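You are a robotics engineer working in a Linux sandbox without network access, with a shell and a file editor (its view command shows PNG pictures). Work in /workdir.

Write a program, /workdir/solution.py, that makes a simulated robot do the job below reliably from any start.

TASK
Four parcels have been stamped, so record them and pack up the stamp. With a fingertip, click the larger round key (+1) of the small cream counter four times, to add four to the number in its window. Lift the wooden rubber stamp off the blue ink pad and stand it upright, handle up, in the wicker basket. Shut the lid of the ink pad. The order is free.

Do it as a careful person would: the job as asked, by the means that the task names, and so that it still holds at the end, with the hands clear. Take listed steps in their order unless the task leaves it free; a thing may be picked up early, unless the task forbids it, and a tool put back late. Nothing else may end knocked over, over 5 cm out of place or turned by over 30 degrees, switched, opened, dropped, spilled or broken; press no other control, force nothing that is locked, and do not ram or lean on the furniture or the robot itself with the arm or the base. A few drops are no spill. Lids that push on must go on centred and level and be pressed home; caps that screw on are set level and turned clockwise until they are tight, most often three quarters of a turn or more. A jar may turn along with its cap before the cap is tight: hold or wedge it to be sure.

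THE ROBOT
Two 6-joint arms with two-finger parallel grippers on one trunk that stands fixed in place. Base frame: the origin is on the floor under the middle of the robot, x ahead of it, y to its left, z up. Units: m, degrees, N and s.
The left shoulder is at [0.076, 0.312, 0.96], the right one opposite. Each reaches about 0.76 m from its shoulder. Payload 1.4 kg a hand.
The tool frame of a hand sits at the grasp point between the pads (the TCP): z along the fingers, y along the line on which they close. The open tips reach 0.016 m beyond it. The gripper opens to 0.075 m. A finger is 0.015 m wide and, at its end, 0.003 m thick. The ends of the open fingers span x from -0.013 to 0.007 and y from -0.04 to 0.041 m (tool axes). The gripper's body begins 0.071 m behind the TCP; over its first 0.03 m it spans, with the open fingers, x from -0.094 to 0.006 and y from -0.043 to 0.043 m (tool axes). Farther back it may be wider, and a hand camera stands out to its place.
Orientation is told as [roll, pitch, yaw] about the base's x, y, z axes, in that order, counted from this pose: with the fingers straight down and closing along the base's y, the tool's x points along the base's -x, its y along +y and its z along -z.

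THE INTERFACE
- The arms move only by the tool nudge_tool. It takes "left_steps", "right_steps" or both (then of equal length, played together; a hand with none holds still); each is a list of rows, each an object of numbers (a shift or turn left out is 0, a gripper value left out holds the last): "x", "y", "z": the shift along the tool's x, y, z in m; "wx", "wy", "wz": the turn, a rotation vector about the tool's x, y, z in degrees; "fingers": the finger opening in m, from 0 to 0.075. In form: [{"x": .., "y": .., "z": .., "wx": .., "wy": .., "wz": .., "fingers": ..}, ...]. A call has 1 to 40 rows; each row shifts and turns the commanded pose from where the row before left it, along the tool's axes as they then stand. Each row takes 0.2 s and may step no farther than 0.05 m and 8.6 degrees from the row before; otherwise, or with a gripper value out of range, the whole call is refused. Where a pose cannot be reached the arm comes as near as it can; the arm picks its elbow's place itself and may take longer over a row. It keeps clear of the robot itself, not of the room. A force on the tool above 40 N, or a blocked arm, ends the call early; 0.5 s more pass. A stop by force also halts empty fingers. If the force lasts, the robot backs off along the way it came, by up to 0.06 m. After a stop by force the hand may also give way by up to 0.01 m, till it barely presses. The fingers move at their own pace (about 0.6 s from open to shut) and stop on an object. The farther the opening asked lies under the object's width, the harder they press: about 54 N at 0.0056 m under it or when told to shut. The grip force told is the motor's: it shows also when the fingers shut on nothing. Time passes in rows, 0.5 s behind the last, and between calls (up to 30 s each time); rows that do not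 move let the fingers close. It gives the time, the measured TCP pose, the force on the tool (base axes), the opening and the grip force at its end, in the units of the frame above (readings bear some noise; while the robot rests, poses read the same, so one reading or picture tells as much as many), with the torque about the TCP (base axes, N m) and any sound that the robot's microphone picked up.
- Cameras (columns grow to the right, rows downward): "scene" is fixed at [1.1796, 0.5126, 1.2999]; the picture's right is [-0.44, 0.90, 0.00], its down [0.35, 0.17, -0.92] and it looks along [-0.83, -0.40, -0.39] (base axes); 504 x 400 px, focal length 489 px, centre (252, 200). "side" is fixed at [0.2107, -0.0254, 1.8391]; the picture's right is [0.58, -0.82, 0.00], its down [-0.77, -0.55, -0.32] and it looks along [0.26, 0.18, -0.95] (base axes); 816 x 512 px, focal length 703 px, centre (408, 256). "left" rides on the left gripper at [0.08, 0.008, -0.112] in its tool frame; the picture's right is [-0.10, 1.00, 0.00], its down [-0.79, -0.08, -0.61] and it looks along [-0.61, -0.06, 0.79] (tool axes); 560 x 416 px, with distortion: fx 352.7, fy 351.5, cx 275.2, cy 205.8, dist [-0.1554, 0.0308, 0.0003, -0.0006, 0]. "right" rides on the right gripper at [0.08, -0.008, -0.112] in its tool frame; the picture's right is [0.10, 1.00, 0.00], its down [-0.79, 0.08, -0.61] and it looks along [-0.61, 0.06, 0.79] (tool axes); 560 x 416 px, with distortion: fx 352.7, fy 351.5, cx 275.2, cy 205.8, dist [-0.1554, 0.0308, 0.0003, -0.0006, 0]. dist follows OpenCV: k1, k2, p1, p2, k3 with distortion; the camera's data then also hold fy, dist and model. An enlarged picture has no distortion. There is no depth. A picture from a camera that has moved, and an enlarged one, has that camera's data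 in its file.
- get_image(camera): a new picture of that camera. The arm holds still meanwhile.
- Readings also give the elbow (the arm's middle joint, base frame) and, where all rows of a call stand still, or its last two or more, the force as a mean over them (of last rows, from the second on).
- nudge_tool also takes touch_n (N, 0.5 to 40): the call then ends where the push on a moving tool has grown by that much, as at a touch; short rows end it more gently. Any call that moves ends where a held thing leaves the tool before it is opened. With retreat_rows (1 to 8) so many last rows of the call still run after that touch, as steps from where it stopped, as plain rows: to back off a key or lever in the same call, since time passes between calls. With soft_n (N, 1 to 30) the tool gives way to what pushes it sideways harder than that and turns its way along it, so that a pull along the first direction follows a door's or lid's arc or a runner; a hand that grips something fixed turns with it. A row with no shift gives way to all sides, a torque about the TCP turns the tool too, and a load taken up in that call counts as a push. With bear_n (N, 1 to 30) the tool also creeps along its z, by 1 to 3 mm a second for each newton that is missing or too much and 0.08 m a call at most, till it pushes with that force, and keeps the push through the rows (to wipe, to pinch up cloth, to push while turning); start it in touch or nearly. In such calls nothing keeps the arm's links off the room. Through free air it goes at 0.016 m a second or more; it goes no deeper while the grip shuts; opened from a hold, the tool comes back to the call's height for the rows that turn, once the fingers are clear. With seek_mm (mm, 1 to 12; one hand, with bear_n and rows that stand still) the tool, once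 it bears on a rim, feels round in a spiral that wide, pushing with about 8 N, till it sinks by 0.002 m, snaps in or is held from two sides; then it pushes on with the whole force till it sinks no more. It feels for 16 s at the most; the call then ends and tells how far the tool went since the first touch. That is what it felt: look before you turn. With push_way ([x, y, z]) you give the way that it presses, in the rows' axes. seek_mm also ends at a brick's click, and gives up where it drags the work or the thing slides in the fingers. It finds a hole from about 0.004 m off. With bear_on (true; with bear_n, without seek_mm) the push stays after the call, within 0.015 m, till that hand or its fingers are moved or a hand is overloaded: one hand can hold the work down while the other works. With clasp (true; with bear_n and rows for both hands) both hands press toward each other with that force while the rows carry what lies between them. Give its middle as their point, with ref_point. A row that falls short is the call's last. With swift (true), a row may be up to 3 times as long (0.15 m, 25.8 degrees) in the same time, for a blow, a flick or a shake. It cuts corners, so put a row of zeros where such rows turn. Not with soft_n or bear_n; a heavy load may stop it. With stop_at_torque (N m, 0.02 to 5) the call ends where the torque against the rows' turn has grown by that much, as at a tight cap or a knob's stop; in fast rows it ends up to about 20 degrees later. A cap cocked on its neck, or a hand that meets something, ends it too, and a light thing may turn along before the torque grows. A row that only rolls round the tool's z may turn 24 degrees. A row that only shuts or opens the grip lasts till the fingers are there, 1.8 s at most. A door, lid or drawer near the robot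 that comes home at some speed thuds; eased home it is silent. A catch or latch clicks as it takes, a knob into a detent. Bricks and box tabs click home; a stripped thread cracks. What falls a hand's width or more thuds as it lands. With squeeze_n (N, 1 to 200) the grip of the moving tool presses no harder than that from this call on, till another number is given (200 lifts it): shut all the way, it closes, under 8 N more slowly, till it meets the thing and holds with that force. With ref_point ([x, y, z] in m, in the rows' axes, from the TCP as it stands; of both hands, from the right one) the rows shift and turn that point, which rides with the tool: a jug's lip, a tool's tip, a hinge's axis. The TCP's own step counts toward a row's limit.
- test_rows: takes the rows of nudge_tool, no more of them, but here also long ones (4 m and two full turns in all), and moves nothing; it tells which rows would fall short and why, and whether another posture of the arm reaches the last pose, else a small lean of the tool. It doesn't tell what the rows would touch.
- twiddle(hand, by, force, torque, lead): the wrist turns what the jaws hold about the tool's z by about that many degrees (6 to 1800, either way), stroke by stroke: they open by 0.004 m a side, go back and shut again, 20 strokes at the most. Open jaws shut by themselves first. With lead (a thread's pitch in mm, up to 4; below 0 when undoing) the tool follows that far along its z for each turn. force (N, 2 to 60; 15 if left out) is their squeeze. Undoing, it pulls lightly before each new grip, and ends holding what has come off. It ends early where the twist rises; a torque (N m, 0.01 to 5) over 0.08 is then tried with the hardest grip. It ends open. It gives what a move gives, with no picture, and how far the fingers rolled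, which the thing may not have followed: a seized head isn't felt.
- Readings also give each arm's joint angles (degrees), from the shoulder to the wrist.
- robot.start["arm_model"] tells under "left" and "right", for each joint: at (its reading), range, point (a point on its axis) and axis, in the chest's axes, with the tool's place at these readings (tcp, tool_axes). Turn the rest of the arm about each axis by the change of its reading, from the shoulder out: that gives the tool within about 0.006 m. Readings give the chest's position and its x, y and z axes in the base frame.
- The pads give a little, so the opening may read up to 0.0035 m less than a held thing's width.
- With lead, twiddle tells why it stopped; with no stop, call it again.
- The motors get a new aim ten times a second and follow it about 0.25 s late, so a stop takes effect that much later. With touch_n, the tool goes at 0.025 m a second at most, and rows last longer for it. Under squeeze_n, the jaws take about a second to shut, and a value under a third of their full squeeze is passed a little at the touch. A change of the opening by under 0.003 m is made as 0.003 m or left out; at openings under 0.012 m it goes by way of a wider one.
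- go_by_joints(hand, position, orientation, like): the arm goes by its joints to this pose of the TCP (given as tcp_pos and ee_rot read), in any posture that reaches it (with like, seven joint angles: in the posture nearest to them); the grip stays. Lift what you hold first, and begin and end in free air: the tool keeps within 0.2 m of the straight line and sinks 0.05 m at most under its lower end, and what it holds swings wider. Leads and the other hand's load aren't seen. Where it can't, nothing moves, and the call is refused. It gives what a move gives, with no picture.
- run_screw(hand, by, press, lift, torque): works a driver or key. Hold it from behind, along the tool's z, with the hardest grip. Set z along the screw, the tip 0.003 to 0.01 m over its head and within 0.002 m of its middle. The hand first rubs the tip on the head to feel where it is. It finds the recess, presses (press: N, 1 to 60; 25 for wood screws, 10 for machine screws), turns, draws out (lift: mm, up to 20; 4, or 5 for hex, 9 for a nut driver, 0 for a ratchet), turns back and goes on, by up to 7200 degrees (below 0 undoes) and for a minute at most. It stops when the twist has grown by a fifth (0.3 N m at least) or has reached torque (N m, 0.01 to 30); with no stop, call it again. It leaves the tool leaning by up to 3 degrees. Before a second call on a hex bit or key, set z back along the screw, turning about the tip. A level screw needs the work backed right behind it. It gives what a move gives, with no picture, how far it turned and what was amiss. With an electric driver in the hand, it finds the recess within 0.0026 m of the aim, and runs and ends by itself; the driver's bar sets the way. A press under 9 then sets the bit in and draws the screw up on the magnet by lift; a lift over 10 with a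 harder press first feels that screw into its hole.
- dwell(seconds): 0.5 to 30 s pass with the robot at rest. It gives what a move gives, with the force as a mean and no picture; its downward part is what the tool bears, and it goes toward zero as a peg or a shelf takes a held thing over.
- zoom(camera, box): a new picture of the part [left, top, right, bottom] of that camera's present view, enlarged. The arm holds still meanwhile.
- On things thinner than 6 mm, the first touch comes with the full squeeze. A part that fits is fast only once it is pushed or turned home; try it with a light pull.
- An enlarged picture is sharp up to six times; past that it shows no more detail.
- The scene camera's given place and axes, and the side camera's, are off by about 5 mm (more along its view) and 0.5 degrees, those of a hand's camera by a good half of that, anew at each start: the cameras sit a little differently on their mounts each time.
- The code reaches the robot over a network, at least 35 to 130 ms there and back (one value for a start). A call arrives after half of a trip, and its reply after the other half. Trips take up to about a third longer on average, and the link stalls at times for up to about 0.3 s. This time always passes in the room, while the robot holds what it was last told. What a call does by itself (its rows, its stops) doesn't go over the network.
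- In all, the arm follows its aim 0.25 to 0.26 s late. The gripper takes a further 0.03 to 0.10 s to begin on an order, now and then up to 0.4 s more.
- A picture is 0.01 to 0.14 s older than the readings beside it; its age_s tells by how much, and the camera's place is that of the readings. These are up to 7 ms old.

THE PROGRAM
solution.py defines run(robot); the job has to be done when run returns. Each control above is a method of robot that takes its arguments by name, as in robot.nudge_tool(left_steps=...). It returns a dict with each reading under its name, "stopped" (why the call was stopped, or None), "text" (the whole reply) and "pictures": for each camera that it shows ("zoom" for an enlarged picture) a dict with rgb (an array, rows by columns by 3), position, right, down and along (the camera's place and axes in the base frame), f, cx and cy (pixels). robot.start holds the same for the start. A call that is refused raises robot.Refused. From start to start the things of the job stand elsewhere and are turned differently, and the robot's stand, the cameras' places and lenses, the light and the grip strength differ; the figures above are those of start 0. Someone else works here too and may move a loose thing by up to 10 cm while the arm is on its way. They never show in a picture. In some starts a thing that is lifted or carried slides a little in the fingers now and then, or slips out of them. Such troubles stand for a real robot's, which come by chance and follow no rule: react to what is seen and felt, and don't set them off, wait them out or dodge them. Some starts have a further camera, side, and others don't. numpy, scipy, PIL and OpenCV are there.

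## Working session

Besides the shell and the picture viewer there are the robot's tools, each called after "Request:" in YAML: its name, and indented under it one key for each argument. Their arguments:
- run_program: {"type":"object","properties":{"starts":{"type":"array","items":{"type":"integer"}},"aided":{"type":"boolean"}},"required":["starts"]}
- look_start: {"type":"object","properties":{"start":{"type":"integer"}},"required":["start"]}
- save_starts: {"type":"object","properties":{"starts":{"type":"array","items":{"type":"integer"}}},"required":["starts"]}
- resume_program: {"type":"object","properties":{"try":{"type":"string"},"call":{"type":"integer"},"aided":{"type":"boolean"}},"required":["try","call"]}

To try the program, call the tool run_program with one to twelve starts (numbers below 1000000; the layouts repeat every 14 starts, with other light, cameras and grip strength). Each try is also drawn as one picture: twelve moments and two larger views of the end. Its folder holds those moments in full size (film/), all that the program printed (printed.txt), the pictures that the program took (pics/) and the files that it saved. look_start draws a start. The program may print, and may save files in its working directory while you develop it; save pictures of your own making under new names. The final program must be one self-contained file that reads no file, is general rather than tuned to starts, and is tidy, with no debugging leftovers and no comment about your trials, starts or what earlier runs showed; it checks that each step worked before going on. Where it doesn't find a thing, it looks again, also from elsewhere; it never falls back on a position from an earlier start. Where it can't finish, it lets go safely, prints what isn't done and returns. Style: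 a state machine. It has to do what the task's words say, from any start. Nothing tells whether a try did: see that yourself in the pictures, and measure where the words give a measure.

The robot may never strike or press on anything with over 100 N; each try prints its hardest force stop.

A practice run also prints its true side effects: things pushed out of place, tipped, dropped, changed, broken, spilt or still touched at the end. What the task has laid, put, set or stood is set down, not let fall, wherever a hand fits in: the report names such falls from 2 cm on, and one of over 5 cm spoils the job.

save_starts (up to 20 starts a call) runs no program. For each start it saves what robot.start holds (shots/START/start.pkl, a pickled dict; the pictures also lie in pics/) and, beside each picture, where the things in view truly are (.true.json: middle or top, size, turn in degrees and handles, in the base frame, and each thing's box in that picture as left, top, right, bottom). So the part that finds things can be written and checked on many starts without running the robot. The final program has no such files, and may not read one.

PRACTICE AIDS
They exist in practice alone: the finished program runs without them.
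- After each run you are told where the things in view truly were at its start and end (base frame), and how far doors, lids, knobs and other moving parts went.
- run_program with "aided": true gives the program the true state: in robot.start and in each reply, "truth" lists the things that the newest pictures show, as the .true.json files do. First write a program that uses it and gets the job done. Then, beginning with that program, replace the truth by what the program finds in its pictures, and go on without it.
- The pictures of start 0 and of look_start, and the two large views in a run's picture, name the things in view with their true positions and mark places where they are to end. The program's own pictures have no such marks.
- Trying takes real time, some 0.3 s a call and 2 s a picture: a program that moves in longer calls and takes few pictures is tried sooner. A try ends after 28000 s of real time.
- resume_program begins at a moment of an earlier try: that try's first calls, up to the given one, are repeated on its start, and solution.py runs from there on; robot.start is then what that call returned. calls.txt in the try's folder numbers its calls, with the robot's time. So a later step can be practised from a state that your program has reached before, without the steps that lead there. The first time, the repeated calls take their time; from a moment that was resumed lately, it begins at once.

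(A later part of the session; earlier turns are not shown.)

```bash
cd /workdir && sed -n 1,520p solution.py
```

```text
"""Click the counter four times, stand the stamp in the basket and shut the ink pad.

The readings of the arms are some millimetres and degrees off, so every thing is first
found roughly in wide pictures and then measured against the fingertips in close pictures
of the hand that is to touch it. Units: metres and degrees.
"""
import contextlib
import itertools
from dataclasses import dataclass, replace
from enum import Enum, auto

import cv2
import numpy as np
from scipy import ndimage
from scipy.spatial.transform import Rotation

UP = np.array([0.0, 0.0, 1.0])
TABLE = 0.78


class Trouble(Exception):
    """A step has not worked; the state machine decides what follows."""


class Missing(Trouble):
    """A thing has been looked for everywhere in vain."""


# ---------------------------------------------------------------- geometry

def turn(axes, degrees):
    return Rotation.from_euler(axes, degrees, degrees=True).as_matrix()


def unit(v):
    return v / np.maximum(np.linalg.norm(v, axis=-1, keepdims=True), 1e-12)


def tool_axes(roll, pitch, yaw):
    return turn("xyz", [roll, pitch, yaw]) @ np.diag([-1.0, 1.0, -1.0])


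def leaning(tilt, yaw):
    """Tool axes with level jaws and the fingers leaning by tilt from straight down towards yaw."""
    return tool_axes(0, -tilt, yaw)


@dataclass
class Pose:
    """A frame: its origin and its axes (columns) in the base frame."""
    p: np.ndarray
    R: np.ndarray

    @staticmethod
    def flat(x, y, yaw, z=TABLE):
        return Pose(np.array([x, y, z], float), turn("z", yaw))

    @property
    def yaw(self):
        return np.degrees(np.arctan2(self.R[1, 0], self.R[0, 0]))

    @property
    def tilt(self):
        return np.degrees(np.arccos(np.clip(self.R[2, 2], -1, 1)))

    def out(self, points):
        return np.asarray(points, float) @ self.R.T + self.p

    def into(self, points):
        return (np.asarray(points, float) - self.p) @ self.R

    def shifted(self, by):
        return Pose(self.p + by, self.R)

    def towards(self, other, share):
        twist = Rotation.from_matrix(self.R.T @ other.R).as_rotvec()
        return Pose(self.p + share * (other.p - self.p),
                    self.R @ Rotation.from_rotvec(share * twist).as_matrix())

    def angle_to(self, other):
        return np.degrees(Rotation.from_matrix(self.R.T @ other.R).magnitude())

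    def __matmul__(self, other):
        return Pose(self.out(other.p), self.R @ other.R)

    def inverse(self):
        return Pose(-self.p @ self.R, self.R.T)


ORIGIN = Pose(np.zeros(3), np.eye(3))


def varied(pose, x, pivot):
    """The pose shifted by x[:3] and turned about the pivot by x[3:6] (degrees, base axes)."""
    R = Rotation.from_rotvec(x[3:6], degrees=True).as_matrix()
    return Pose(pivot + R @ (pose.p - pivot) + x[:3], R @ pose.R)


def holding(R, point, at):
    """The tool pose with axes R that has this point of the tool at that place."""
    return Pose(at - R @ point, R)


def camera_of(picture):
    axes = np.column_stack([picture[key] for key in ("right", "down", "along")])
    return Pose(np.array(picture["position"], float), Rotation.from_matrix(axes).as_matrix())


def grid(*lines):
    return np.array(list(itertools.product(*lines)), float)


# ---------------------------------------------------------------- arms

OPEN = 0.075
JOINTS = [0, 1, 3, 4, 5, 6]
JOINT_LAG = np.array([0.2, 0.6, 0.45, 0.5, 0.3, 0.35])  # how far friction keeps each joint behind its aim
LEAST_ELBOW = 18.0


class Arm:
    """One arm: its kinematics, where its tool is and where it was last told to go.

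    All poses are the tool's true ones, as far as the hand's pictures have shown the readings' error.
    """

    def __init__(self, robot, side):
        self.robot, self.side = robot, side
        model = robot.start["arm_model"][side]
        chest = Pose(np.array(robot.start["chest position"]), np.array(robot.start["chest axes"]).T)
        self.zero = np.array(model["at"])[JOINTS]
        self.points = chest.out(np.array(model["point"])[JOINTS])
        self.axes = unit(np.array(model["axis"])[JOINTS] @ chest.R.T)
        self.zero_pose = chest @ Pose(np.array(model["tcp"]), Rotation.from_matrix(model["tool_axes"]).as_matrix().T)
        self.limits = np.array(model["range"])[JOINTS] + [3.0, -3.0]
        self.limits[2, 0] = LEAST_ELBOW
        self.error = ORIGIN
        self.read(robot.start)
        self.aim = self.pose
        self.given_mount = self.mount = self.pose.inverse() @ camera_of(robot.start["pictures"][side])
        self.mount_support = 0.0

    def read(self, reply):
        self.pose = Pose(np.array(reply[self.side + "_tcp_pos"]), tool_axes(*reply[self.side + "_ee_rot"])) @ self.error
        self.joints = np.array(reply[self.side + "_joint angles"])[JOINTS]
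        self.gap = reply[self.side + "_finger_gap"]
        self.heard = str(reply.get("heard", ""))

    def correct(self, true_pose):
        """Take note that the tool truly stands at this pose."""
        change = self.pose.inverse() @ true_pose
        change = Pose(change.p, Rotation.from_matrix(change.R).as_matrix())
        self.pose, self.aim = self.pose @ change, self.aim @ change
        self.error, self.zero_pose = self.error @ change, self.zero_pose @ change

    def heading(self, point):
        """The direction in which this arm points when it reaches for the point."""
        dx, dy = point[:2] - self.points[0, :2]
        return np.degrees(np.arctan2(dy, dx))

    def forward(self, joints):
        """Tool places, tool axes and Jacobians (per radian) for rows of joint angles."""
        R = np.tile(np.eye(3), (len(joints), 1, 1))
        shift = np.zeros((len(joints), 3))
        lines = []
        for point, axis, angle in zip(self.points, self.axes, np.radians(joints - self.zero).T):
            lines.append((R @ point + shift, R @ axis))
            R = R @ Rotation.from_rotvec(angle[:, None] * axis).as_matrix()
            shift = lines[-1][0] - R @ point
        p = R @ self.zero_pose.p + shift
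        jacobian = np.stack([np.hstack([np.cross(axis, p - point), axis]) for point, axis in lines], axis=2)
        return p, R @ self.zero_pose.R, jacobian

    def solve(self, poses):
        """Joint angles for each pose, and whether they reach it."""
        goal_p, goal_R = np.array([t.p for t in poses]), np.array([t.R for t in poses])
        joints = np.tile(self.zero, (len(poses), 1))
        for _ in range(22):
            p, R, jacobian = self.forward(joints)
            miss = np.hstack([goal_p - p, Rotation.from_matrix(goal_R @ R.transpose(0, 2, 1)).as_rotvec()])
            back = jacobian.transpose(0, 2, 1)
            step = np.degrees(np.linalg.solve(back @ jacobian + 1e-5 * np.eye(6), back @ miss[..., None])[..., 0])
            step /= np.maximum(1.0, np.abs(step).max(axis=1, keepdims=True) / 15)
            joints = np.clip(joints + step, *self.limits.T)
        return joints, np.linalg.norm(miss * [1, 1, 1, 0.1, 0.1, 0.1], axis=1) < 5e-4

    def reaches(self, poses, elbow=LEAST_ELBOW):
        joints, reached = self.solve(poses)
        return reached & (joints[:, 2] >= elbow)

    def row(self, start, goal):
        """The row from start to goal, in the 0.1 mm and 0.01 degrees that the robot takes, and where it truly leads."""
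        change = self.error @ start.inverse() @ goal @ self.error.inverse()
        shift, twist = change.p.round(4), Rotation.from_matrix(change.R).as_rotvec(degrees=True).round(2)
        change = Pose(shift, Rotation.from_rotvec(twist, degrees=True).as_matrix())
        return (dict(zip(("x", "y", "z", "wx", "wy", "wz"), map(float, (*shift, *twist)))),
                start @ self.error.inverse() @ change @ self.error)

    def follow(self, poses, step=0.03, fingers=None, **options):
        """Go through the poses in straight lines, by so many metres a row."""
        rows, last = [], self.aim
        for first, pose in zip([self.aim] + poses, poses):
            count = int(max(1, np.ceil(np.linalg.norm(pose.p - first.p) / step), np.ceil(first.angle_to(pose) / 6)))
            for i in range(count):
                row, last = self.row(last, first.towards(pose, (i + 1) / count))
                rows.append((row if fingers is None else dict(row, fingers=fingers), last))
        for i in range(0, len(rows), 40):
            part = rows[i:i + 40]
            reply = self.robot.nudge_tool(**{self.side + "_steps": [row for row, _ in part]}, **options)
            self.read(reply)
            self.aim = part[-1][1]
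            if reply["stopped"] or "out of reach" in reply["text"]:
                self.aim = self.pose
                raise Trouble(f"the {self.side} hand did not get there: {reply['stopped'] or 'out of reach'}")

    def go(self, pose, **options):
        self.follow([pose], **options)

    def set_fingers(self, opening, **options):
        self.follow([self.aim], fingers=opening, **options)

    def offset(self, a, b):
        """The joint turns (degrees) that lead from pose a to the near pose b."""
        jacobian = self.forward(self.joints[None])[2][0]
        change = np.hstack([b.p - a.p, Rotation.from_matrix(b.R @ a.R.T).as_rotvec()])
        return np.degrees(np.linalg.solve(jacobian, change))

    def led(self, pose, joints, lead):
        """The pose that lies so many degrees of each joint ahead of this one."""
        change = self.forward(joints[None])[2][0] @ np.radians(lead)
        return Pose(pose.p + change[:3], Rotation.from_rotvec(change[3:]).as_matrix() @ pose.R)

    def ahead(self, poses):
        """Aims that make the arm pass through these poses in spite of its friction."""
        joints, reached = self.solve(poses)
        if not reached.all():
            raise Trouble(f"a pose lies out of the {self.side} hand's reach")
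        turns = np.diff(np.vstack([self.joints, joints]), axis=0)
        return [self.led(pose, q, JOINT_LAG * np.clip(change / 0.2, -1, 1))
                for pose, q, change in zip(poses, joints, turns)]

    def settle(self, pose, within=0.0015, step=0.02):
        """Bring the tool's reading to the pose, making up for the friction of each joint."""
        self.follow(self.ahead([self.pose.towards(pose, 0.7), pose])[1:], step=step)
        for _ in range(4):
            if np.linalg.norm(self.pose.p - pose.p) < within:
                break
            missing, push = self.offset(self.pose, pose), self.offset(self.pose, self.aim)
            way = np.sign(missing)
            lead = way * np.clip(way * push, 0.7 * JOINT_LAG, 2.5 * JOINT_LAG)
            self.go(self.led(pose, self.joints, np.where(np.abs(missing) > 0.06, lead, 0.7 * push)), step=step)

    def bear_down(self, press):
        """Go down in short steps until something holds the tool back by so many metres."""
        lag = self.pose.p[2] - self.aim.p[2]
        for _ in range(9):
            self.go(self.aim.shifted(-0.005 * UP), step=0.0025)
            if self.pose.p[2] - self.aim.p[2] > lag + press:
                return
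        raise Trouble(f"the {self.side} hand meets nothing beneath it")

    def swing(self, start, goal):
        """Poses from start to goal along which all joints turn evenly, so that each can be reached."""
        joints, reached = self.solve([start, goal])
        if not reached[1]:
            raise Trouble(f"a pose lies out of the {self.side} hand's reach")
        count = 2 + int(np.abs(joints[1] - joints[0]).max() / 4)
        places, axes, _ = self.forward(np.linspace(*joints, count))
        return [Pose(p, R) for p, R in zip(places[1:-1], axes[1:-1])] + [goal]

    def leant(self, poses, elbow=35.0):
        """The first of the poses that can be reached with the elbow bent that far."""
        reached = self.reaches(poses, elbow)
        if not reached.any():
            raise Trouble(f"a place lies out of the {self.side} hand's reach")
        return poses[reached.argmax()]

    def pointing(self, point, target, tilt=15, elbow=35.0):
        """The pose, leaning by tilt or as much more as it must, that has this point of the tool at the target."""
        yaw = self.heading(target)
        return self.leant([holding(leaning(lean, yaw), point, target) for lean in np.arange(tilt, 66, 2.5)], elbow)

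    def overhead(self, point, target, side):
        """A pose, with the wrist turned to that side, from which the camera sees the target from straight above."""
        angles = grid((-25, -35, -15), self.heading(target) + side * np.array([100, 110, 90]))
        return self.leant([holding(leaning(*pair), point, target) for pair in angles], 25.0)

    def moved_to(self, pose, place):
        """The pose taken to another place, leaning farther where it must."""
        ahead = turn("z", self.heading(place))
        leans = [ahead @ turn("y", -more) @ ahead.T for more in np.arange(0, 41, 2.5)]
        return self.leant([Pose(place, lean @ pose.R) for lean in leans], 25.0)


# ---------------------------------------------------------------- the things' shapes
# Each thing's frame has its origin in the middle of its underside.
# A shape is a list of convex parts, each an array of corner points.

COUNTER_HALF = np.array([0.040, 0.028, 0.010])       # x points from the keys to the window
KEY, KEY_RADIUS = np.array([-0.018, 0.008, 0.021]), 0.0104
ZERO_KEY, ZERO_KEY_RADIUS = np.array([-0.024, -0.0157, 0.021]), 0.0056
WINDOW = np.array([0.024, 0.0, 0.019])
PAD_HALF = np.array([0.035, 0.055, 0.006])           # x points to the hinge
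HINGE = np.array([0.036, 0.0, 0.009])
LID_LENGTH, LID_THICK, LID_OPEN = 0.071, 0.0098, 105.0
BLOCK_HALF = np.array([0.016, 0.031, 0.010])         # the stamp's foot
KNOB, KNOB_RADIUS = np.array([0.0, 0.0, 0.061]), 0.016  # the widest part of its handle
FALLEN = 15.0                                        # a stamp that leans farther does not stand
BASKET_HEIGHT, BASKET_FLOOR = 0.100, 0.008
BASKET_FOOT, BASKET_RIM = np.array([0.093, 0.063]), np.array([0.110, 0.080])
BASKET_CORNER, BASKET_WALL = 0.035, 0.014

TIP = np.array([0.002, 0.0, 0.016])                  # where the shut fingers touch things
GRIP = np.array([-0.005, 0.0, -0.005])               # where the fingers hold the knob
TIP_GRIP = np.array([-0.003, 0.0, 0.006])            # where they hold it when it lies on the ground
WRIST = np.array([0.0, 0.0, -0.075])                 # the point about which the readings' error turns the tool


def ring(radius, height, middle=(0.0, 0.0), count=24):
    angles = np.arange(count) * 2 * np.pi / count
    return np.column_stack([middle[0] + radius * np.cos(angles), middle[1] + radius * np.sin(angles),
                            np.full(count, height)])


def revolved(*profile, middle=(0.0, 0.0)):
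    return np.vstack([ring(radius, height, middle) for radius, height in profile])


def rounded_box(middle, half, radius):
    ways = unit(grid((0, 1), (0, 1), (0, 1))[1:])
    corners = grid((-1, 1), (-1, 1), (-1, 1))
    return (middle + corners[:, None] * (np.asarray(half) - radius + radius * ways)).reshape(-1, 3)


def oblong(half, radius, height):
    return np.vstack([ring(radius, height, corner * (half - radius)) for corner in grid((-1, 1), (-1, 1))])


def placed(pose, parts):
    return [pose.out(part) for part in parts]


def lid_frame(angle):
    """The lid's frame on the pad: x from the hinge to the free edge, z out through its inside."""
    return Pose(HINGE, turn("y", angle - 180))


COUNTER_SHAPE = [rounded_box([0, 0, 0.009], COUNTER_HALF, 0.0068)] + [
    revolved((radius, 0.019), (radius, key[2]), middle=key)
    for key, radius in ((KEY, KEY_RADIUS), (ZERO_KEY, ZERO_KEY_RADIUS))]
TRAY_SHAPE = [rounded_box([0, 0, 0.0047], [0.0335, 0.0548, 0.0047], 0.0025)]
LID_SHAPE = [rounded_box([0.0358, 0, -0.005], [0.0349, 0.0545, 0.0048], 0.0028)]
STAMP_SHAPE = [rounded_box([0, 0, 0.0105], [0.016, 0.0313, 0.0083], 0.004),
               revolved((0.0075, 0.018), (0.0081, 0.046)),
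               revolved((0.0083, 0.040), (0.0162, 0.0587), (0.0152, 0.0706), (0.0062, 0.0788))]
STAMP_POINTS = np.vstack([*STAMP_SHAPE, grid((-0.014, 0.014), (-0.029, 0.029), [0])])
STAMP_COVER = [rounded_box(UP * BLOCK_HALF, BLOCK_HALF + 0.004, 0.001),
               revolved((0.012, 0.02), (0.02, 0.055), (0.02, 0.082))]
BASKET_SHAPE = [np.vstack([oblong(BASKET_FOOT, 0.023, 0.002), oblong(BASKET_RIM - 0.0015, 0.034, 0.093),
                           oblong(BASKET_RIM - 0.0065, 0.029, 0.098)])]
BASKET_MOUTH = oblong(BASKET_RIM - BASKET_WALL, 0.02, 0.098)


def pad_shape(lid):
    frame, ends = lid_frame(lid), (-0.052, 0.052)
    joint = np.vstack([grid([0.033], ends, (0.002, 0.009)), frame.out(grid([0.002], ends, (-0.001, -0.009)))])
    return TRAY_SHAPE + placed(frame, LID_SHAPE) + [joint]


def finger_shapes(gap, sections=2):
    """The two fingers from their tips back, through so many cross-sections."""
    cuts = [grid((-0.0069, 0.0045), (0, 0.0025), [0.016]), grid((-0.0295, 0.0052), (0, 0.0073), [-0.014]),
            grid((-0.07, 0.007), (0, 0.034), [-0.06])]
    return [(np.vstack(cuts[:sections]) + [0, gap / 2, 0]) * [1, side, 1] for side in (-1, 1)]


def hand_shape(gap):
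    return finger_shapes(gap, 3) + [grid((-0.09, 0.007), (-0.06, 0.06), (-0.058, -0.085))]


def box_distance(points, middle, half):
    beyond = np.abs(points - middle) - half
    return np.linalg.norm(np.maximum(beyond, 0), axis=-1) + np.minimum(beyond.max(axis=-1), 0)


def basket_distance(points):
    """Distance to the basket's wall from points in its frame."""
    share = np.clip(points[..., 2:] / BASKET_HEIGHT, 0, 1)
    half = BASKET_FOOT + share * (BASKET_RIM - BASKET_FOOT) - BASKET_CORNER
    aside = box_distance(points[..., :2], 0, half) - BASKET_CORNER + BASKET_WALL / 2
    return np.hypot(aside, np.maximum(points[..., 2] - BASKET_HEIGHT + BASKET_WALL / 2, 0)) - BASKET_WALL / 2


def hand_balls(gap):
    """Balls (x, y, z, radius in the tool frame) that cover the fingers, the gripper and its camera."""
    finger = [(-0.002, 0.002, 0.011, 0.005), (-0.004, 0.003, -0.003, 0.008), (-0.008, 0.006, -0.022, 0.012),
              (-0.012, 0.010, -0.043, 0.017), (-0.012, 0.014, -0.062, 0.019), (-0.05, 0.010, -0.058, 0.018)]
    balls = [(x, side * (gap / 2 + y), z, r) for x, y, z, r in finger for side in (-1, 1)]
    balls += [(x, y, -0.088, 0.024) for x in (-0.016, -0.072) for y in (-0.024, 0.024)]
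    return np.array(balls + [(-0.044, 0, -0.14, 0.036), (0.025, 0, -0.121, 0.01), (0.05, 0, -0.121, 0.01),
                             (0.087, 0, -0.121, 0.022)])


STAMP_BALLS = grid((-0.009, 0.009), (-0.024, 0, 0.024), [0.008], [0.008])


@dataclass
class Room:
    """Where the things are believed to stand."""
    counter: Pose = None
    pad: Pose = None
    lid: float = LID_OPEN
    stamp: Pose = None
    basket: Pose = None

    def ground(self, place):
        """The name of what a thing at this place stands on, and its height."""
        for name, half, height in (("basket", BASKET_FOOT, BASKET_FLOOR), ("pad", PAD_HALF[:2], 2 * PAD_HALF[2])):
            if getattr(self, name) and (np.abs(getattr(self, name).into(place)[:2]) < half).all():
                return name, TABLE + height
        return "table", TABLE

    def standing(self, place, yaw):
        return Pose.flat(*place[:2], yaw, self.ground(place)[1])

    def resting(self, stamp):
        """The stamp's pose shifted up or down until its lowest point is on the ground."""
        lowest = stamp.out(STAMP_POINTS)[:, 2].min()
        return stamp.shifted((self.ground(stamp.out(KNOB / 2))[1] - lowest) * UP)

    def distance(self, points, but=()):
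        """Distance from the points to the nearest thing, leaving out those named."""
        lid_half = np.array([LID_LENGTH / 2, PAD_HALF[1], LID_THICK / 2])
        shapes = {
            "counter": lambda: box_distance(self.counter.into(points), UP * COUNTER_HALF, COUNTER_HALF),
            "pad": lambda: box_distance(self.pad.into(points), UP * PAD_HALF, PAD_HALF),
            "lid": lambda: box_distance((self.pad @ lid_frame(self.lid)).into(points), lid_half * [1, 0, -1], lid_half),
            "stamp": lambda: np.minimum(box_distance(self.stamp.into(points), UP * BLOCK_HALF, BLOCK_HALF),
                                        box_distance(self.stamp.into(points), UP * 0.04, UP * 0.023) - KNOB_RADIUS),
            "basket": lambda: basket_distance(self.basket.into(points)),
        }
        nearest = np.full(points.shape[:-1], np.inf) if "table" in but else points[..., 2] - TABLE
        for name, shape in shapes.items():
            if name not in but and getattr(self, "pad" if name == "lid" else name) is not None:
                nearest = np.minimum(nearest, shape())
        return nearest

    def clearance(self, poses, balls, but=()):
        """For each pose, how far the balls that ride with it stay from the things."""
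        points = np.array([pose.out(balls[:, :3]) for pose in poses])
        return (self.distance(points, but) - balls[:, 3]).min(axis=1)


# ---------------------------------------------------------------- pictures

@dataclass
class View:
    """A picture with its camera."""
    rgb: np.ndarray
    camera: Pose
    focal: np.ndarray
    centre: np.ndarray
    bend: np.ndarray
    arm: Arm = None              # that carries the camera
    hiders: list = ()            # shapes that stand before the thing looked at
    openings: list = ()          # shapes through which alone it shows

    @staticmethod
    def of(picture):
        return View(picture["rgb"].astype(np.float32), camera_of(picture),
                    np.array([picture["f"], picture.get("fy", picture["f"])]),
                    np.array([picture["cx"], picture["cy"]]) - 0.5, np.array(picture.get("dist", np.zeros(5)), float))

    @property
    def size(self):
        return np.array(self.rgb.shape[1::-1])

    def riding(self, arm, hold=None):
        """This view as it is taken by the arm where it stands, with its hand and what that holds in the way."""
        hiders = hand_shape(arm.gap) + ([] if hold is None else placed(hold, STAMP_COVER))
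        return replace(self, camera=arm.pose @ arm.mount, arm=arm, hiders=placed(arm.pose, hiders))

    def project(self, points):
        local = self.camera.into(points)
        flat = local[..., :2] / np.maximum(local[..., 2:], 0.01)
        square = np.minimum((flat ** 2).sum(axis=-1, keepdims=True), 2.0)
        return self.centre + self.focal * flat * (1 + self.bend[0] * square + self.bend[1] * square ** 2)

    def scale(self, point):
        """Pixels per metre at the point's distance."""
        return self.focal[0] / max(self.camera.into(point)[2], 0.05)

    def shows(self, pixels, margin=0.0):
        return ((pixels >= margin) & (pixels <= self.size - 1 - margin)).all(axis=-1)


def sample(image, pixels):
    """The image's values at a two-dimensional array of pixels."""
    return cv2.remap(image, pixels.astype(np.float32), None, cv2.INTER_LINEAR, borderMode=cv2.BORDER_REPLICATE)


def blur(image, sigma):
    return cv2.GaussianBlur(image, (0, 0), max(sigma, 0.3))


def ramp(values, low, high):
    return np.clip((values - low) / (high - low), 0, 1)


def darkness(view):
    return -np.log(view.rgb.max(axis=2) + 40)


def paleness(view):
    """High on the cream counter, middling on wood and low on the counter's keys."""
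    return np.log(blur(view.rgb[..., 2], 0.6) + 20)


def blueness(view, low, high):
    red, green, blue = cv2.split(blur(view.rgb, 0.7) + 8)
```

```bash
cd /workdir && sed -n 520,1010p solution.py
```

```text
    red, green, blue = cv2.split(blur(view.rgb, 0.7) + 8)
    return ramp(np.log(blue / np.maximum(red, green)), low, high)


def disc(radius):
    return cv2.getStructuringElement(cv2.MORPH_ELLIPSE, (2 * int(radius) + 3,) * 2)


def wicker(view, scale):
    """High where tan ridges and dark gaps alternate, at so many pixels per metre."""
    light = blur(np.log(view.rgb[..., 1] + 20), 0.0004 * scale)
    sigma = max(1.2, 0.003 * scale)
    rough = np.minimum(*(blur(cv2.morphologyEx(light, hat, disc(0.004 * scale)), sigma)
                         for hat in (cv2.MORPH_BLACKHAT, cv2.MORPH_TOPHAT)))
    red, green, blue = cv2.split(np.log(blur(view.rgb, sigma) + 10))
    tan = ramp(red - blue, 0.15, 0.35) * ramp((red - green) / np.maximum(red - blue, 0.05), 0.7, 0.55)
    sharpness = float(np.clip(np.percentile(rough * tan, 98) / 0.36, 0.4, 1.1))
    return cv2.morphologyEx(ramp(rough / sharpness, 0.03, 0.1) * tan, cv2.MORPH_CLOSE, disc(0.005 * scale))


def plain_wood(view):
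    """High where tan without a pattern lies all round."""
    red, green, blue = cv2.split(np.log(blur(view.rgb, 0.8) + 20))
    plain = (red - blue > 0.15) & (np.abs(green - blur(green, 2.5)) < 0.07)
    return ramp(blur(plain.astype(np.float32), 4.0), 0.4, 0.8)


def colours(view):
    """Brightness and two colour ratios, for edges whose two sides may be of any kind."""
    red, green, blue = cv2.split(np.log(blur(view.rgb, 0.7) + 25))
    return np.dstack([1.5 * green, 2 * (red - blue), 3 * (red - green)])


def from_above(view, middle, step, half):
    """The view as if its camera looked straight down, at step metres a pixel round the middle, and what it shows."""
    camera = Pose(view.camera.p, np.diag([1.0, -1.0, -1.0]))
    across = step * np.arange(-half, half)
    pixels = view.project(middle + np.dstack([*np.meshgrid(across, -across), np.zeros((len(across),) * 2)]))
    x, y, depth = camera.into(middle)
    rgb = sample(blur(view.rgb, 0.4 * step * view.scale(middle)), pixels)
    shown = view.shows(pixels, 2) & (sample(mask_of(view, view.hiders, 4).astype(np.float32), pixels) == 0)
    return View(rgb, camera, np.full(2, depth / step), half - np.array([x, y]) / step, np.zeros(5)), shown


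def doubled(ways):
    """Vectors of twice the angle and the squared length, so that opposite ways become the same."""
    x, y = np.moveaxis(ways, -1, 0)
    return np.stack([x * x - y * y, 2 * x * y], axis=-1)


def edge_directions(view):
    """The doubled normals of the edges; their length is near 1 on any clear edge, however faint."""
    slopes = np.stack(np.gradient(colours(view), axis=(1, 0)), axis=-1)
    energy = blur((slopes ** 2).sum(axis=(2, 3)), 0.8)
    return blur(doubled(slopes).sum(axis=2), 0.8) / (energy[..., None] + 0.001)


# ---------------------------------------------------------------- fitting outlines

def hull(view, part):
    """The indices of the part's corners that form its outline, and their pixels."""
    pixels = view.project(part).astype(np.float32)
    order = cv2.convexHull(pixels, returnPoints=False)[:, 0]
    return order, pixels[order]


def within(outline, pixels, margin=0.0):
    """Which pixels lie inside the convex outline grown by the margin."""
    along = unit(np.roll(outline, -1, axis=0) - outline)
    return ((((pixels[:, None] - outline) * along[:, ::-1]) @ [1, -1]) < margin).all(axis=1)


def mask_of(view, parts, grow=0):
    mask = np.zeros(view.rgb.shape[:2], np.uint8)
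    for part in parts:
        cv2.fillConvexPoly(mask, np.clip(hull(view, part)[1] * 8, -1e5, 1e5).astype(np.int32), 1, shift=3)
    return cv2.dilate(mask, np.ones((2 * grow + 1,) * 2, np.uint8)) > 0


def outline_points(view, parts, merged, spacing):
    """Points along the visible outline: weights on the stacked corners, outward normals and part numbers."""
    hulls = [hull(view, part) for part in parts]
    corners = np.vstack(parts)
    firsts = np.cumsum([0] + [len(part) for part in parts])
    weights, normals, numbers = [], [], []
    for number, (order, outline) in enumerate(hulls):
        sides = np.roll(outline, -1, axis=0) - outline
        ends = np.cumsum(np.append(0, np.linalg.norm(sides, axis=1)))
        at = np.interp(np.arange(0.5, ends[-1], max(spacing, ends[-1] / 400)), ends, np.arange(len(ends)))
        side = np.minimum(at.astype(int), len(order) - 1)
        mix = np.zeros((len(at), len(corners)))
        mix[np.arange(len(at)), firsts[number] + order[side]] = 1 - (at - side)
        mix[np.arange(len(at)), firsts[number] + np.roll(order, -1)[side]] += at - side
        pixels = view.project(mix @ corners)
        seen = view.shows(pixels, 3)
        for other, (_, cover) in enumerate(hulls):
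            if merged and other != number:
                seen &= ~within(cover, pixels, 1.0 if other < number else -0.5)
        for hider in view.hiders:
            seen &= ~within(hull(view, hider)[1], pixels, 5.0)
        for opening in view.openings:
            seen &= within(hull(view, opening)[1], pixels)
        weights.append(mix[seen])
        normals.append((unit(sides[side])[:, ::-1] * [1, -1])[seen])
        numbers.append(np.full(seen.sum(), number))
    return np.vstack(weights), np.vstack(normals), np.concatenate(numbers)


def outline_pixels(view, parts):
    weights, normals, _ = outline_points(view, parts, True, 2.0)
    return view.project(weights @ np.vstack(parts)), normals


@dataclass
class Edges:
    """Matches outlines to a map of a picture that is higher inside them than outside."""
    view: View
    image: np.ndarray
    strong: float                # the step that counts as a full edge
    senses: tuple = None         # per part, for parts painted inside each other
    grain: float = 1.0           # how wide the map's edges are, in pixels

    def steps(self, pixels, across):
        """How strong the edge is at pixels[point, place]."""
        outside, inside = (sample(self.image, pixels - k * across[:, None]) for k in (-1, 1))
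        return (inside - outside) / self.strong

    def outline(self, shape, x, spread, spacing):
        """Pixels along the outline of shape(x), a grain's step across it at each, and how the parameters move them."""
        parts = shape(x)
        weights, normals, numbers = outline_points(self.view, parts, self.senses is None, spacing)
        normals = self.grain * normals * (1 if self.senses is None else np.array(self.senses)[numbers, None])
        pixels = self.view.project(weights @ np.vstack(parts))
        moves = [self.view.project(weights @ np.vstack(shape(x + way))) - pixels for way in np.diag(spread) / 100]
        return pixels, normals, 100 * np.stack(moves, axis=1)

    def search(self, shape, spread):
        """The parameters, out of many drawn from the spread, that lay the outline best on edges."""
        pixels, normals, moves = self.outline(shape, 0 * spread, spread, 6.0)
        if len(pixels) < 8:
            return 0 * spread
        random = np.random.default_rng(0)
        best, wander = np.zeros((40, len(spread))), np.linalg.norm(moves, axis=(1, 2)).mean() / self.grain
        for share in (1.0, 0.4, 0.2, 0.1, 0.05):
            tries = np.vstack([best, np.repeat(best, 40, axis=0) + share * random.normal(size=(1600, len(spread)))])
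            steps = self.steps(pixels[:, None] + tries @ moves, max(1.5, share * wander / 6) * normals)
            best = tries[np.argsort(0.004 * (tries ** 2).sum(axis=1) - np.clip(steps, -0.3, 1).mean(axis=0))[:40]]
        return best[0] * spread

    def fit(self, shape, spread):
        """Fit the parameters of shape(parameters), which are expected within about the spread from zero.

        Gives the parameters and the share of the outline that then lies on edges.
        """
        spread = np.asarray(spread, float)
        x = self.search(shape, spread)
        for reach in (7, 5, 4, 3):
            pixels, normals, moves = self.outline(shape, x, spread, 4.0)
            if len(pixels) < 12:
                return x, 0.0
            places = np.arange(-reach, reach + 0.1, 0.5)
            steps = self.steps(pixels[:, None] + places[:, None] * normals[:, None], 1.5 * normals)
            steps = ndimage.gaussian_filter1d(steps, 1.5, axis=1, mode="nearest")
            best = (np.tanh(steps / 3) * (1 - 0.5 * (places / reach) ** 2)).argmax(axis=1)
            peaks = steps[np.arange(len(best)), best]
            near = (np.maximum(steps - 0.6 * peaks[:, None], 0) + 1e-9) * (np.abs(places - places[best, None]) <= 2.5)
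            gaps, strengths = near @ places / near.sum(axis=1), np.clip(peaks, 0, 1)
            slopes = (moves * normals[:, None]).sum(axis=2) / self.grain ** 2
            change = np.zeros(len(x))
            for tolerance in np.maximum(reach * np.array([0.7, 0.4, 0.25, 0.2]), 0.8):
                trust = 0.2 * strengths ** 2 / (1 + ((gaps - slopes @ change) / tolerance) ** 2) ** 2 / tolerance ** 2
                change = np.linalg.solve(slopes.T @ (slopes * trust[:, None]) + np.eye(len(x)),
                                         slopes.T @ (trust * gaps) - x / spread)
            x = x + change * spread
        return x, np.mean(strengths * (np.abs(gaps - slopes @ change) < 1.6))


class SmoothEdges(Edges):
    """Matches the outline of a smooth thing before any background."""

    def steps(self, pixels, across):
        outside, inside, deeper = (sample(self.image, pixels - k * across[:, None]) for k in (-1, 1, 2.5))
        return (np.linalg.norm(inside - outside, axis=2) - np.linalg.norm(inside - deeper, axis=2)) / self.strong


# ---------------------------------------------------------------- finding the things

REACHABLE = np.array([[0.25, -0.75], [0.80, 0.50]])  # the corners of the part of the table that is searched
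WIDE = np.array([-0.07, 0.0, 0.225])                 # where a place lies in the tool frame for a wide look
OVERHEAD = np.array([-0.06, 0.0, 0.17])              # and for a look from straight above


def probes(*groups):
    """Rows of x, y, z and the value that a thing's map is expected to have there."""
    return np.vstack([np.column_stack([points, np.full(len(points), value)]) for points, value in groups])


def frame_points(half, heights, count):
    """Points round an upright rectangle."""
    points = grid(np.linspace(-half[0], half[0], count), np.linspace(-half[1], half[1], count), heights)
    return points[np.isclose(np.abs(points[:, :2]), half).any(axis=1)]


def scan(view, image, marks, step):
    """Poses on the table at which the image correlates best with a thing's probes."""
    rim = int(np.linalg.norm(marks[:, :2], axis=1).max() / step) + 1
    xs, ys = (np.arange(low - rim * step, high + rim * step, step) for low, high in REACHABLE.T)
    free = (~mask_of(view, view.hiders, 3)).astype(np.float32)
    ground = np.dstack([*np.meshgrid(xs, ys, indexing="ij"), np.full((len(xs), len(ys)), TABLE)])
    levels = {}
    for height in set(marks[:, 2]):
        pixels = view.project(ground + height * UP)
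        seen = sample(free, pixels) * view.shows(pixels)
        levels[height] = np.stack([seen, seen * sample(image, pixels), seen * sample(image, pixels) ** 2])
    yaws = np.arange(0, 360, 15)
    rows, columns = len(xs) - 2 * rim, len(ys) - 2 * rim
    scores = np.zeros((len(yaws), rows, columns), np.float32)
    for score, yaw in zip(scores, yaws):
        cells = np.round(marks[:, :3] @ turn("z", yaw)[:2].T / step).astype(int) + rim
        sums = {value: np.zeros((3, rows, columns), np.float32) for value in set(marks[:, 3])}
        for (i, j), (height, value) in zip(cells, marks[:, 2:]):
            sums[value] += levels[height][:, i:i + rows, j:j + columns]
        (count, total, squares), (due, product, _) = sum(sums.values()), sum(v * s for v, s in sums.items())
        count = count + 1e-3
        variance = np.maximum(squares - total ** 2 / count, 0) + 0.03 * len(marks)
        score[:] = (product - due * total / count) / np.sqrt(variance * marks[:, 3].var() * len(marks))
    peaks = np.argwhere((scores == ndimage.maximum_filter(scores, (3, 7, 7), mode="wrap")) & (scores > 0.25))
    peaks = sorted(peaks, key=lambda peak: -scores[tuple(peak)])[:4]
    return [Pose.flat(xs[i + rim], ys[j + rim], yaws[k]) for k, i, j in peaks]


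@dataclass
class Sighting:
    """A thing as fitted to one picture, and the motion that takes it to where the camera's pose made it seem."""
    pose: Pose
    support: float
    error: Pose
    lid: float


def best_of(sightings, enough):
    return max((seen for seen in sightings if seen.support > enough), key=lambda seen: seen.support, default=None)


def preferred(tight, loose):
    """Of two fits, the one that allows for more play counts only if it is clearly better."""
    return [loose if loose.support > tight.support + 0.05 else tight]


class Finder:
    """Finds one thing that rests on a level surface in one picture."""
    step = 0.01                # of the scan
    middle = 0.02 * UP
    viewpoint = 0.11 * UP      # where the middle lies in the tool frame for a close look
    enough = 0.55              # the share of its outline that has to lie on edges
    sure = 0.78                # the share that ends a search
    height_spread, lean_spread = 0.004, 3.0

    def __init__(self, view, room):
        self.view, self.room = view, room

    def own_spread(self, guess):
        """The spread of the parameters that this thing has beside its place and turn."""
        return ()

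    def adjusted(self, seen, own):
        return seen

    def fit(self, guess, shift=0.012, twist=5.0, lid=None, play=1.0):
        """Fit the thing's place and turn together with the camera's height and lean."""
        arm, middle = self.view.arm, guess.out(self.middle)
        pivot, lean = (arm.pose.out(WRIST), self.lean_spread) if arm else (self.view.camera.p, 0.4)

        def sighting(x, support=0.0):
            error = varied(ORIGIN, [0, 0, *x[3:6], 0], pivot)
            eye, aim = error.into([self.view.camera.p, middle + [x[0], x[1], 0]])
            move = eye + (aim - eye) * (middle - eye)[2] / (aim - eye)[2] - middle
            pose = varied(guess, [*move, 0, 0, x[2]], middle)
            return self.adjusted(Sighting(pose, support, error, self.room.lid if lid is None else lid), x[6:])

        def shape(x):
            seen = sighting(x)
            return placed(seen.error @ seen.pose, self.shape(seen.lid))

        spread = [shift, shift, twist, play * self.height_spread, lean, lean, *self.own_spread(guess)]
        return sighting(*self.edges.fit(shape, spread))

    def anywhere(self):
        guesses = scan(self.view, self.marks(), self.probes(), self.step)
        return [self.fit(guess, 1.5 * self.step, 9.0) for guess in guesses]

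    def near(self, guess):
        return preferred(self.fit(guess), self.fit(guess, play=3.0))

    def find(self, guess=None):
        """The thing near the guess or, failing that, anywhere in the picture; None if it does not show."""
        found = [] if guess is None else self.near(guess)
        if not best_of(found, self.sure):
            found += self.anywhere()
        return best_of(found, self.enough)


class CounterFinder(Finder):
    step = 0.004

    def __init__(self, view, room):
        super().__init__(view, room)
        self.edges = Edges(view, paleness(view), 0.25, senses=(1, -1, -1))

    def shape(self, lid):
        return COUNTER_SHAPE

    def marks(self):
        red, green, blue = cv2.split(np.log(blur(self.view.rgb, 0.6) + 20))
        wood = (red - blue > 0.25) & (red - green > 0.05) & (red > np.median(red))
        level = np.median(blue[wood]) if wood.any() else np.median(blue)
        return ramp(blue - level, -0.05, 0.3) * ramp(red - blue, -0.15, -0.05)

    def probes(self):
        return probes(
            (np.vstack([ring(0.006, 0.02, KEY, 8), ring(0.002, 0.02, ZERO_KEY, 3)]), 0.0),
            (grid([WINDOW[0]], np.linspace(-0.01, 0.01, 5), [0.02]), 0.0),
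            (np.vstack([grid((-0.001, 0.004, 0.009), np.linspace(-0.02, 0.02, 5), [0.02]), ring(0.015, 0.02, KEY, 8),
                        grid((0.018, 0.026, 0.034), (-0.022, 0.022), [0.02])]), 1.0),
            (frame_points(COUNTER_HALF[:2] + 0.009, [0.02], 6), 0.0))


class PadFinder(Finder):
    step, middle, viewpoint = 0.008, 0.03 * UP, 0.14 * UP
    sure = 0.85

    def __init__(self, view, room):
        super().__init__(view, room)
        self.edges = Edges(view, blueness(view, -0.5, 0.45), 0.3)
        self.blue = blueness(view, 0.05, 0.35)

    def shape(self, lid):
        return pad_shape(lid)

    def own_spread(self, guess):
        return (4.0,)

    def adjusted(self, seen, own):
        return replace(seen, lid=seen.lid + own[0])

    def fit(self, *guess, **spreads):
        """Blue that is left over where the lid can swing speaks against a fit."""
        seen = super().fit(*guess, **spreads)
        pose = seen.error @ seen.pose
        covered = mask_of(self.view, placed(pose, pad_shape(seen.lid)), 3)
        swept = mask_of(self.view, [pose.out(np.vstack(sum(map(pad_shape, np.linspace(0, LID_OPEN, 4)), [])))])
        return replace(seen, support=seen.support - 2 * self.blue[swept & ~covered].sum() / max(covered.sum(), 1))

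    def near(self, guess):
        found = super().near(guess)
        if found[0].support < self.sure:
            found += [self.fit(guess, lid=lid, play=2.0) for lid in np.arange(0, 131, 10.0)]
        return found

    def is_bare(self):
        """Whether all of the ink shows, with nothing on it."""
        ink = self.room.pad.out(grid(np.linspace(-0.025, 0.025, 6), np.linspace(-0.045, 0.045, 10), [2 * PAD_HALF[2]]))
        return sample(self.blue, self.view.project(ink)[None]).mean() > 0.9

    def marks(self):
        return self.blue

    def probes(self):
        lid, across = lid_frame(self.room.lid), np.linspace(-0.047, 0.047, 5)
        return probes(
            (grid((-0.027, 0, 0.027), (-0.047, -0.035, 0.035, 0.047), [0.008]), 1.0),
            (lid.out(grid((0.02, 0.04, 0.062), across, [-0.005])), 1.0),
            (frame_points(PAD_HALF[:2] + 0.012, [0.008], 5), 0.0),
            (lid.out(grid((0.04, 0.062), (-0.067, 0.067), [-0.005])), 0.0),
            (lid.out(grid([0.085], across, [-0.005])), 0.0))


class BasketFinder(Finder):
    step, middle, viewpoint = 0.012, 0.06 * UP, WIDE
    enough, sure = 0.58, 0.85
    height_spread = 0.0015

    def __init__(self, view, room):
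        super().__init__(view, room)
        if view.arm and view.arm.error is not ORIGIN:    # a sharper outline has already shown the hand's lean
            self.lean_spread = 1.5
        scale = view.scale(room.basket.p + 0.06 * UP if room.basket else np.append(REACHABLE.mean(axis=0), TABLE))
        self.edges = Edges(view, wicker(view, scale), 0.5, grain=max(1.3, 0.003 * scale))

    def shape(self, lid):
        return BASKET_SHAPE

    def marks(self):
        return self.edges.image

    def probes(self):
        return probes(
            (frame_points(BASKET_FOOT - 0.014, [0.01], 5), 1.0), (frame_points(BASKET_RIM - 0.018, [0.09], 6), 1.0),
            (frame_points(BASKET_FOOT + 0.02, [0.01], 5), 0.0), (frame_points(BASKET_RIM + 0.016, [0.09], 6), 0.0))


class StampFinder(Finder):
    """Its wood is like the table's, so the stamp is known by its outline alone."""
    step, middle, viewpoint = 0.0015, 0.04 * UP, 0.12 * UP
    enough, sure = 0.62, 0.72

    def __init__(self, view, room):
        super().__init__(view, room)
        self.edges = SmoothEdges(view, colours(view), 0.15)
        self.directions = edge_directions(view)

    def shape(self, lid):
        return STAMP_SHAPE

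    def own_spread(self, guess):
        return (6.0, 6.0) if guess.tilt > FALLEN else ()

    def adjusted(self, seen, own):
        return replace(seen, pose=varied(seen.pose, [0, 0, 0, *own, 0, 0, 0], seen.pose.out(self.middle)))

    def weighed(self, parts, support):
        """The mean of an outline's support and of how well the edges under it run along it."""
        pixels, normals = outline_pixels(self.edges.view, parts)
        if len(pixels) < 30:
            return 0.0
        under = sample(self.directions, pixels[:, None] + [[-1], [0], [1]] * normals[:, None])
        return (support + (under * doubled(normals)[:, None]).sum(axis=2).max(axis=1).mean()) / 2

    def past_basket(self, place):
        """The view with what the basket hides of a thing at this place."""
        view, basket = self.view, self.room.basket
        if self.room.ground(place)[0] == "basket":
            return replace(view, openings=[basket.out(BASKET_MOUTH)])
        in_front = (basket.p - place)[:2] @ (view.camera.p - place)[:2] > 0
        return replace(view, hiders=view.hiders + placed(basket, BASKET_SHAPE)) if in_front else view

    def fit(self, guess, *more, **spreads):
        guess = self.room.resting(guess) if guess.tilt > FALLEN else self.room.standing(guess.p, guess.yaw)
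        self.edges.view = self.past_basket(guess.out(self.middle))
        seen = super().fit(guess, *more, **spreads)
        return replace(seen, support=self.weighed(placed(seen.error @ seen.pose, STAMP_SHAPE), seen.support))

    def anywhere(self):
        """Slide its outline, standing and fallen, over the part of the table that a wide look is aimed at."""
        eye, aim = self.view.camera.p, self.view.arm.pose.out(WIDE)
        middle = eye + (aim - eye) * (TABLE + 0.025 - eye[2]) / (aim - eye)[2]
        above, shown = from_above(self.view, middle, self.step, 128)
        spectrum, wood = np.fft.fft2(edge_directions(above) @ [1, 1j] * shown), plain_wood(above)
        standing = grid((-0.05, 0, 0.05), (-0.05, 0, 0.05), [0], [0], range(0, 180, 20))
        fallen = grid([0], [0], (0, 90), (45, 70, 95), range(0, 360, 10))
        guesses = []
        for dx, dy, *angles in (*standing, *fallen):
            R = turn("zyz", angles)
            pose = self.room.resting(Pose(middle + [dx, dy, 0] - R @ self.middle, R))
            pixels, normals = outline_pixels(above, placed(pose, STAMP_SHAPE))
            knob, pattern = above.project(pose.out(KNOB)), np.zeros_like(spectrum)
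            x, y = np.round(pixels - knob).astype(int).T
            pattern[y, x] = doubled(normals) @ [1, 1j] / len(normals)
            scores = np.fft.ifft2(spectrum * np.fft.fft2(pattern).conj()).real
            _, score, _, place = cv2.minMaxLoc(scores * wood)
            guesses.append((score, pose.shifted(np.append(place - knob, 0) * [self.step, -self.step, 0])))
        found = [self.fit(pose, 0.004, play=2.0) for _, pose in sorted(guesses, key=lambda guess: -guess[0])[:16]]
        return found + [self.fit(seen.pose, 0.004, play=2.0) for seen in found if seen.support > 0.5]

    def in_hand(self, hold):
        """How the stamp sits in the tool frame, fitted from how it sat before."""
        def moved(x):
            return varied(hold, [x[0], 0, *x[1:]], hold.out(KNOB))

        def shape(x):
            return placed(self.view.arm.pose @ moved(x), STAMP_SHAPE)

        def fitted(play):
            x, support = self.edges.fit(shape, play * np.array([0.003, 0.003, 3, 6, 4]))
            return Sighting(moved(x), self.weighed(shape(x), support), ORIGIN, self.room.lid)

        seen = best_of(preferred(fitted(1.0), fitted(2.5)), self.enough)
        return seen.pose if seen else hold


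FINDERS = {"counter": CounterFinder, "pad": PadFinder, "basket": BasketFinder, "stamp": StampFinder}


def align_camera(view):
    """Find from the open fingertips where the hand's camera truly sits on its mount."""
    arm, given = view.arm, view.arm.given_mount
    stumps = np.array([(x, y, z) for x, z in ((0.001, -0.012), (-0.06, -0.05)) for y in (-0.07, 0.07)])
    edges = Edges(replace(view, camera=given, hiders=[stumps]), darkness(view), 0.35)
    shift, support = edges.fit(lambda x: [part - given.R @ x for part in finger_shapes(OPEN)], [0.002, 0.002, 0.005])
    if support > max(arm.mount_support, 0.5):
        arm.mount, arm.mount_support = given.shifted(given.R @ shift), support
```

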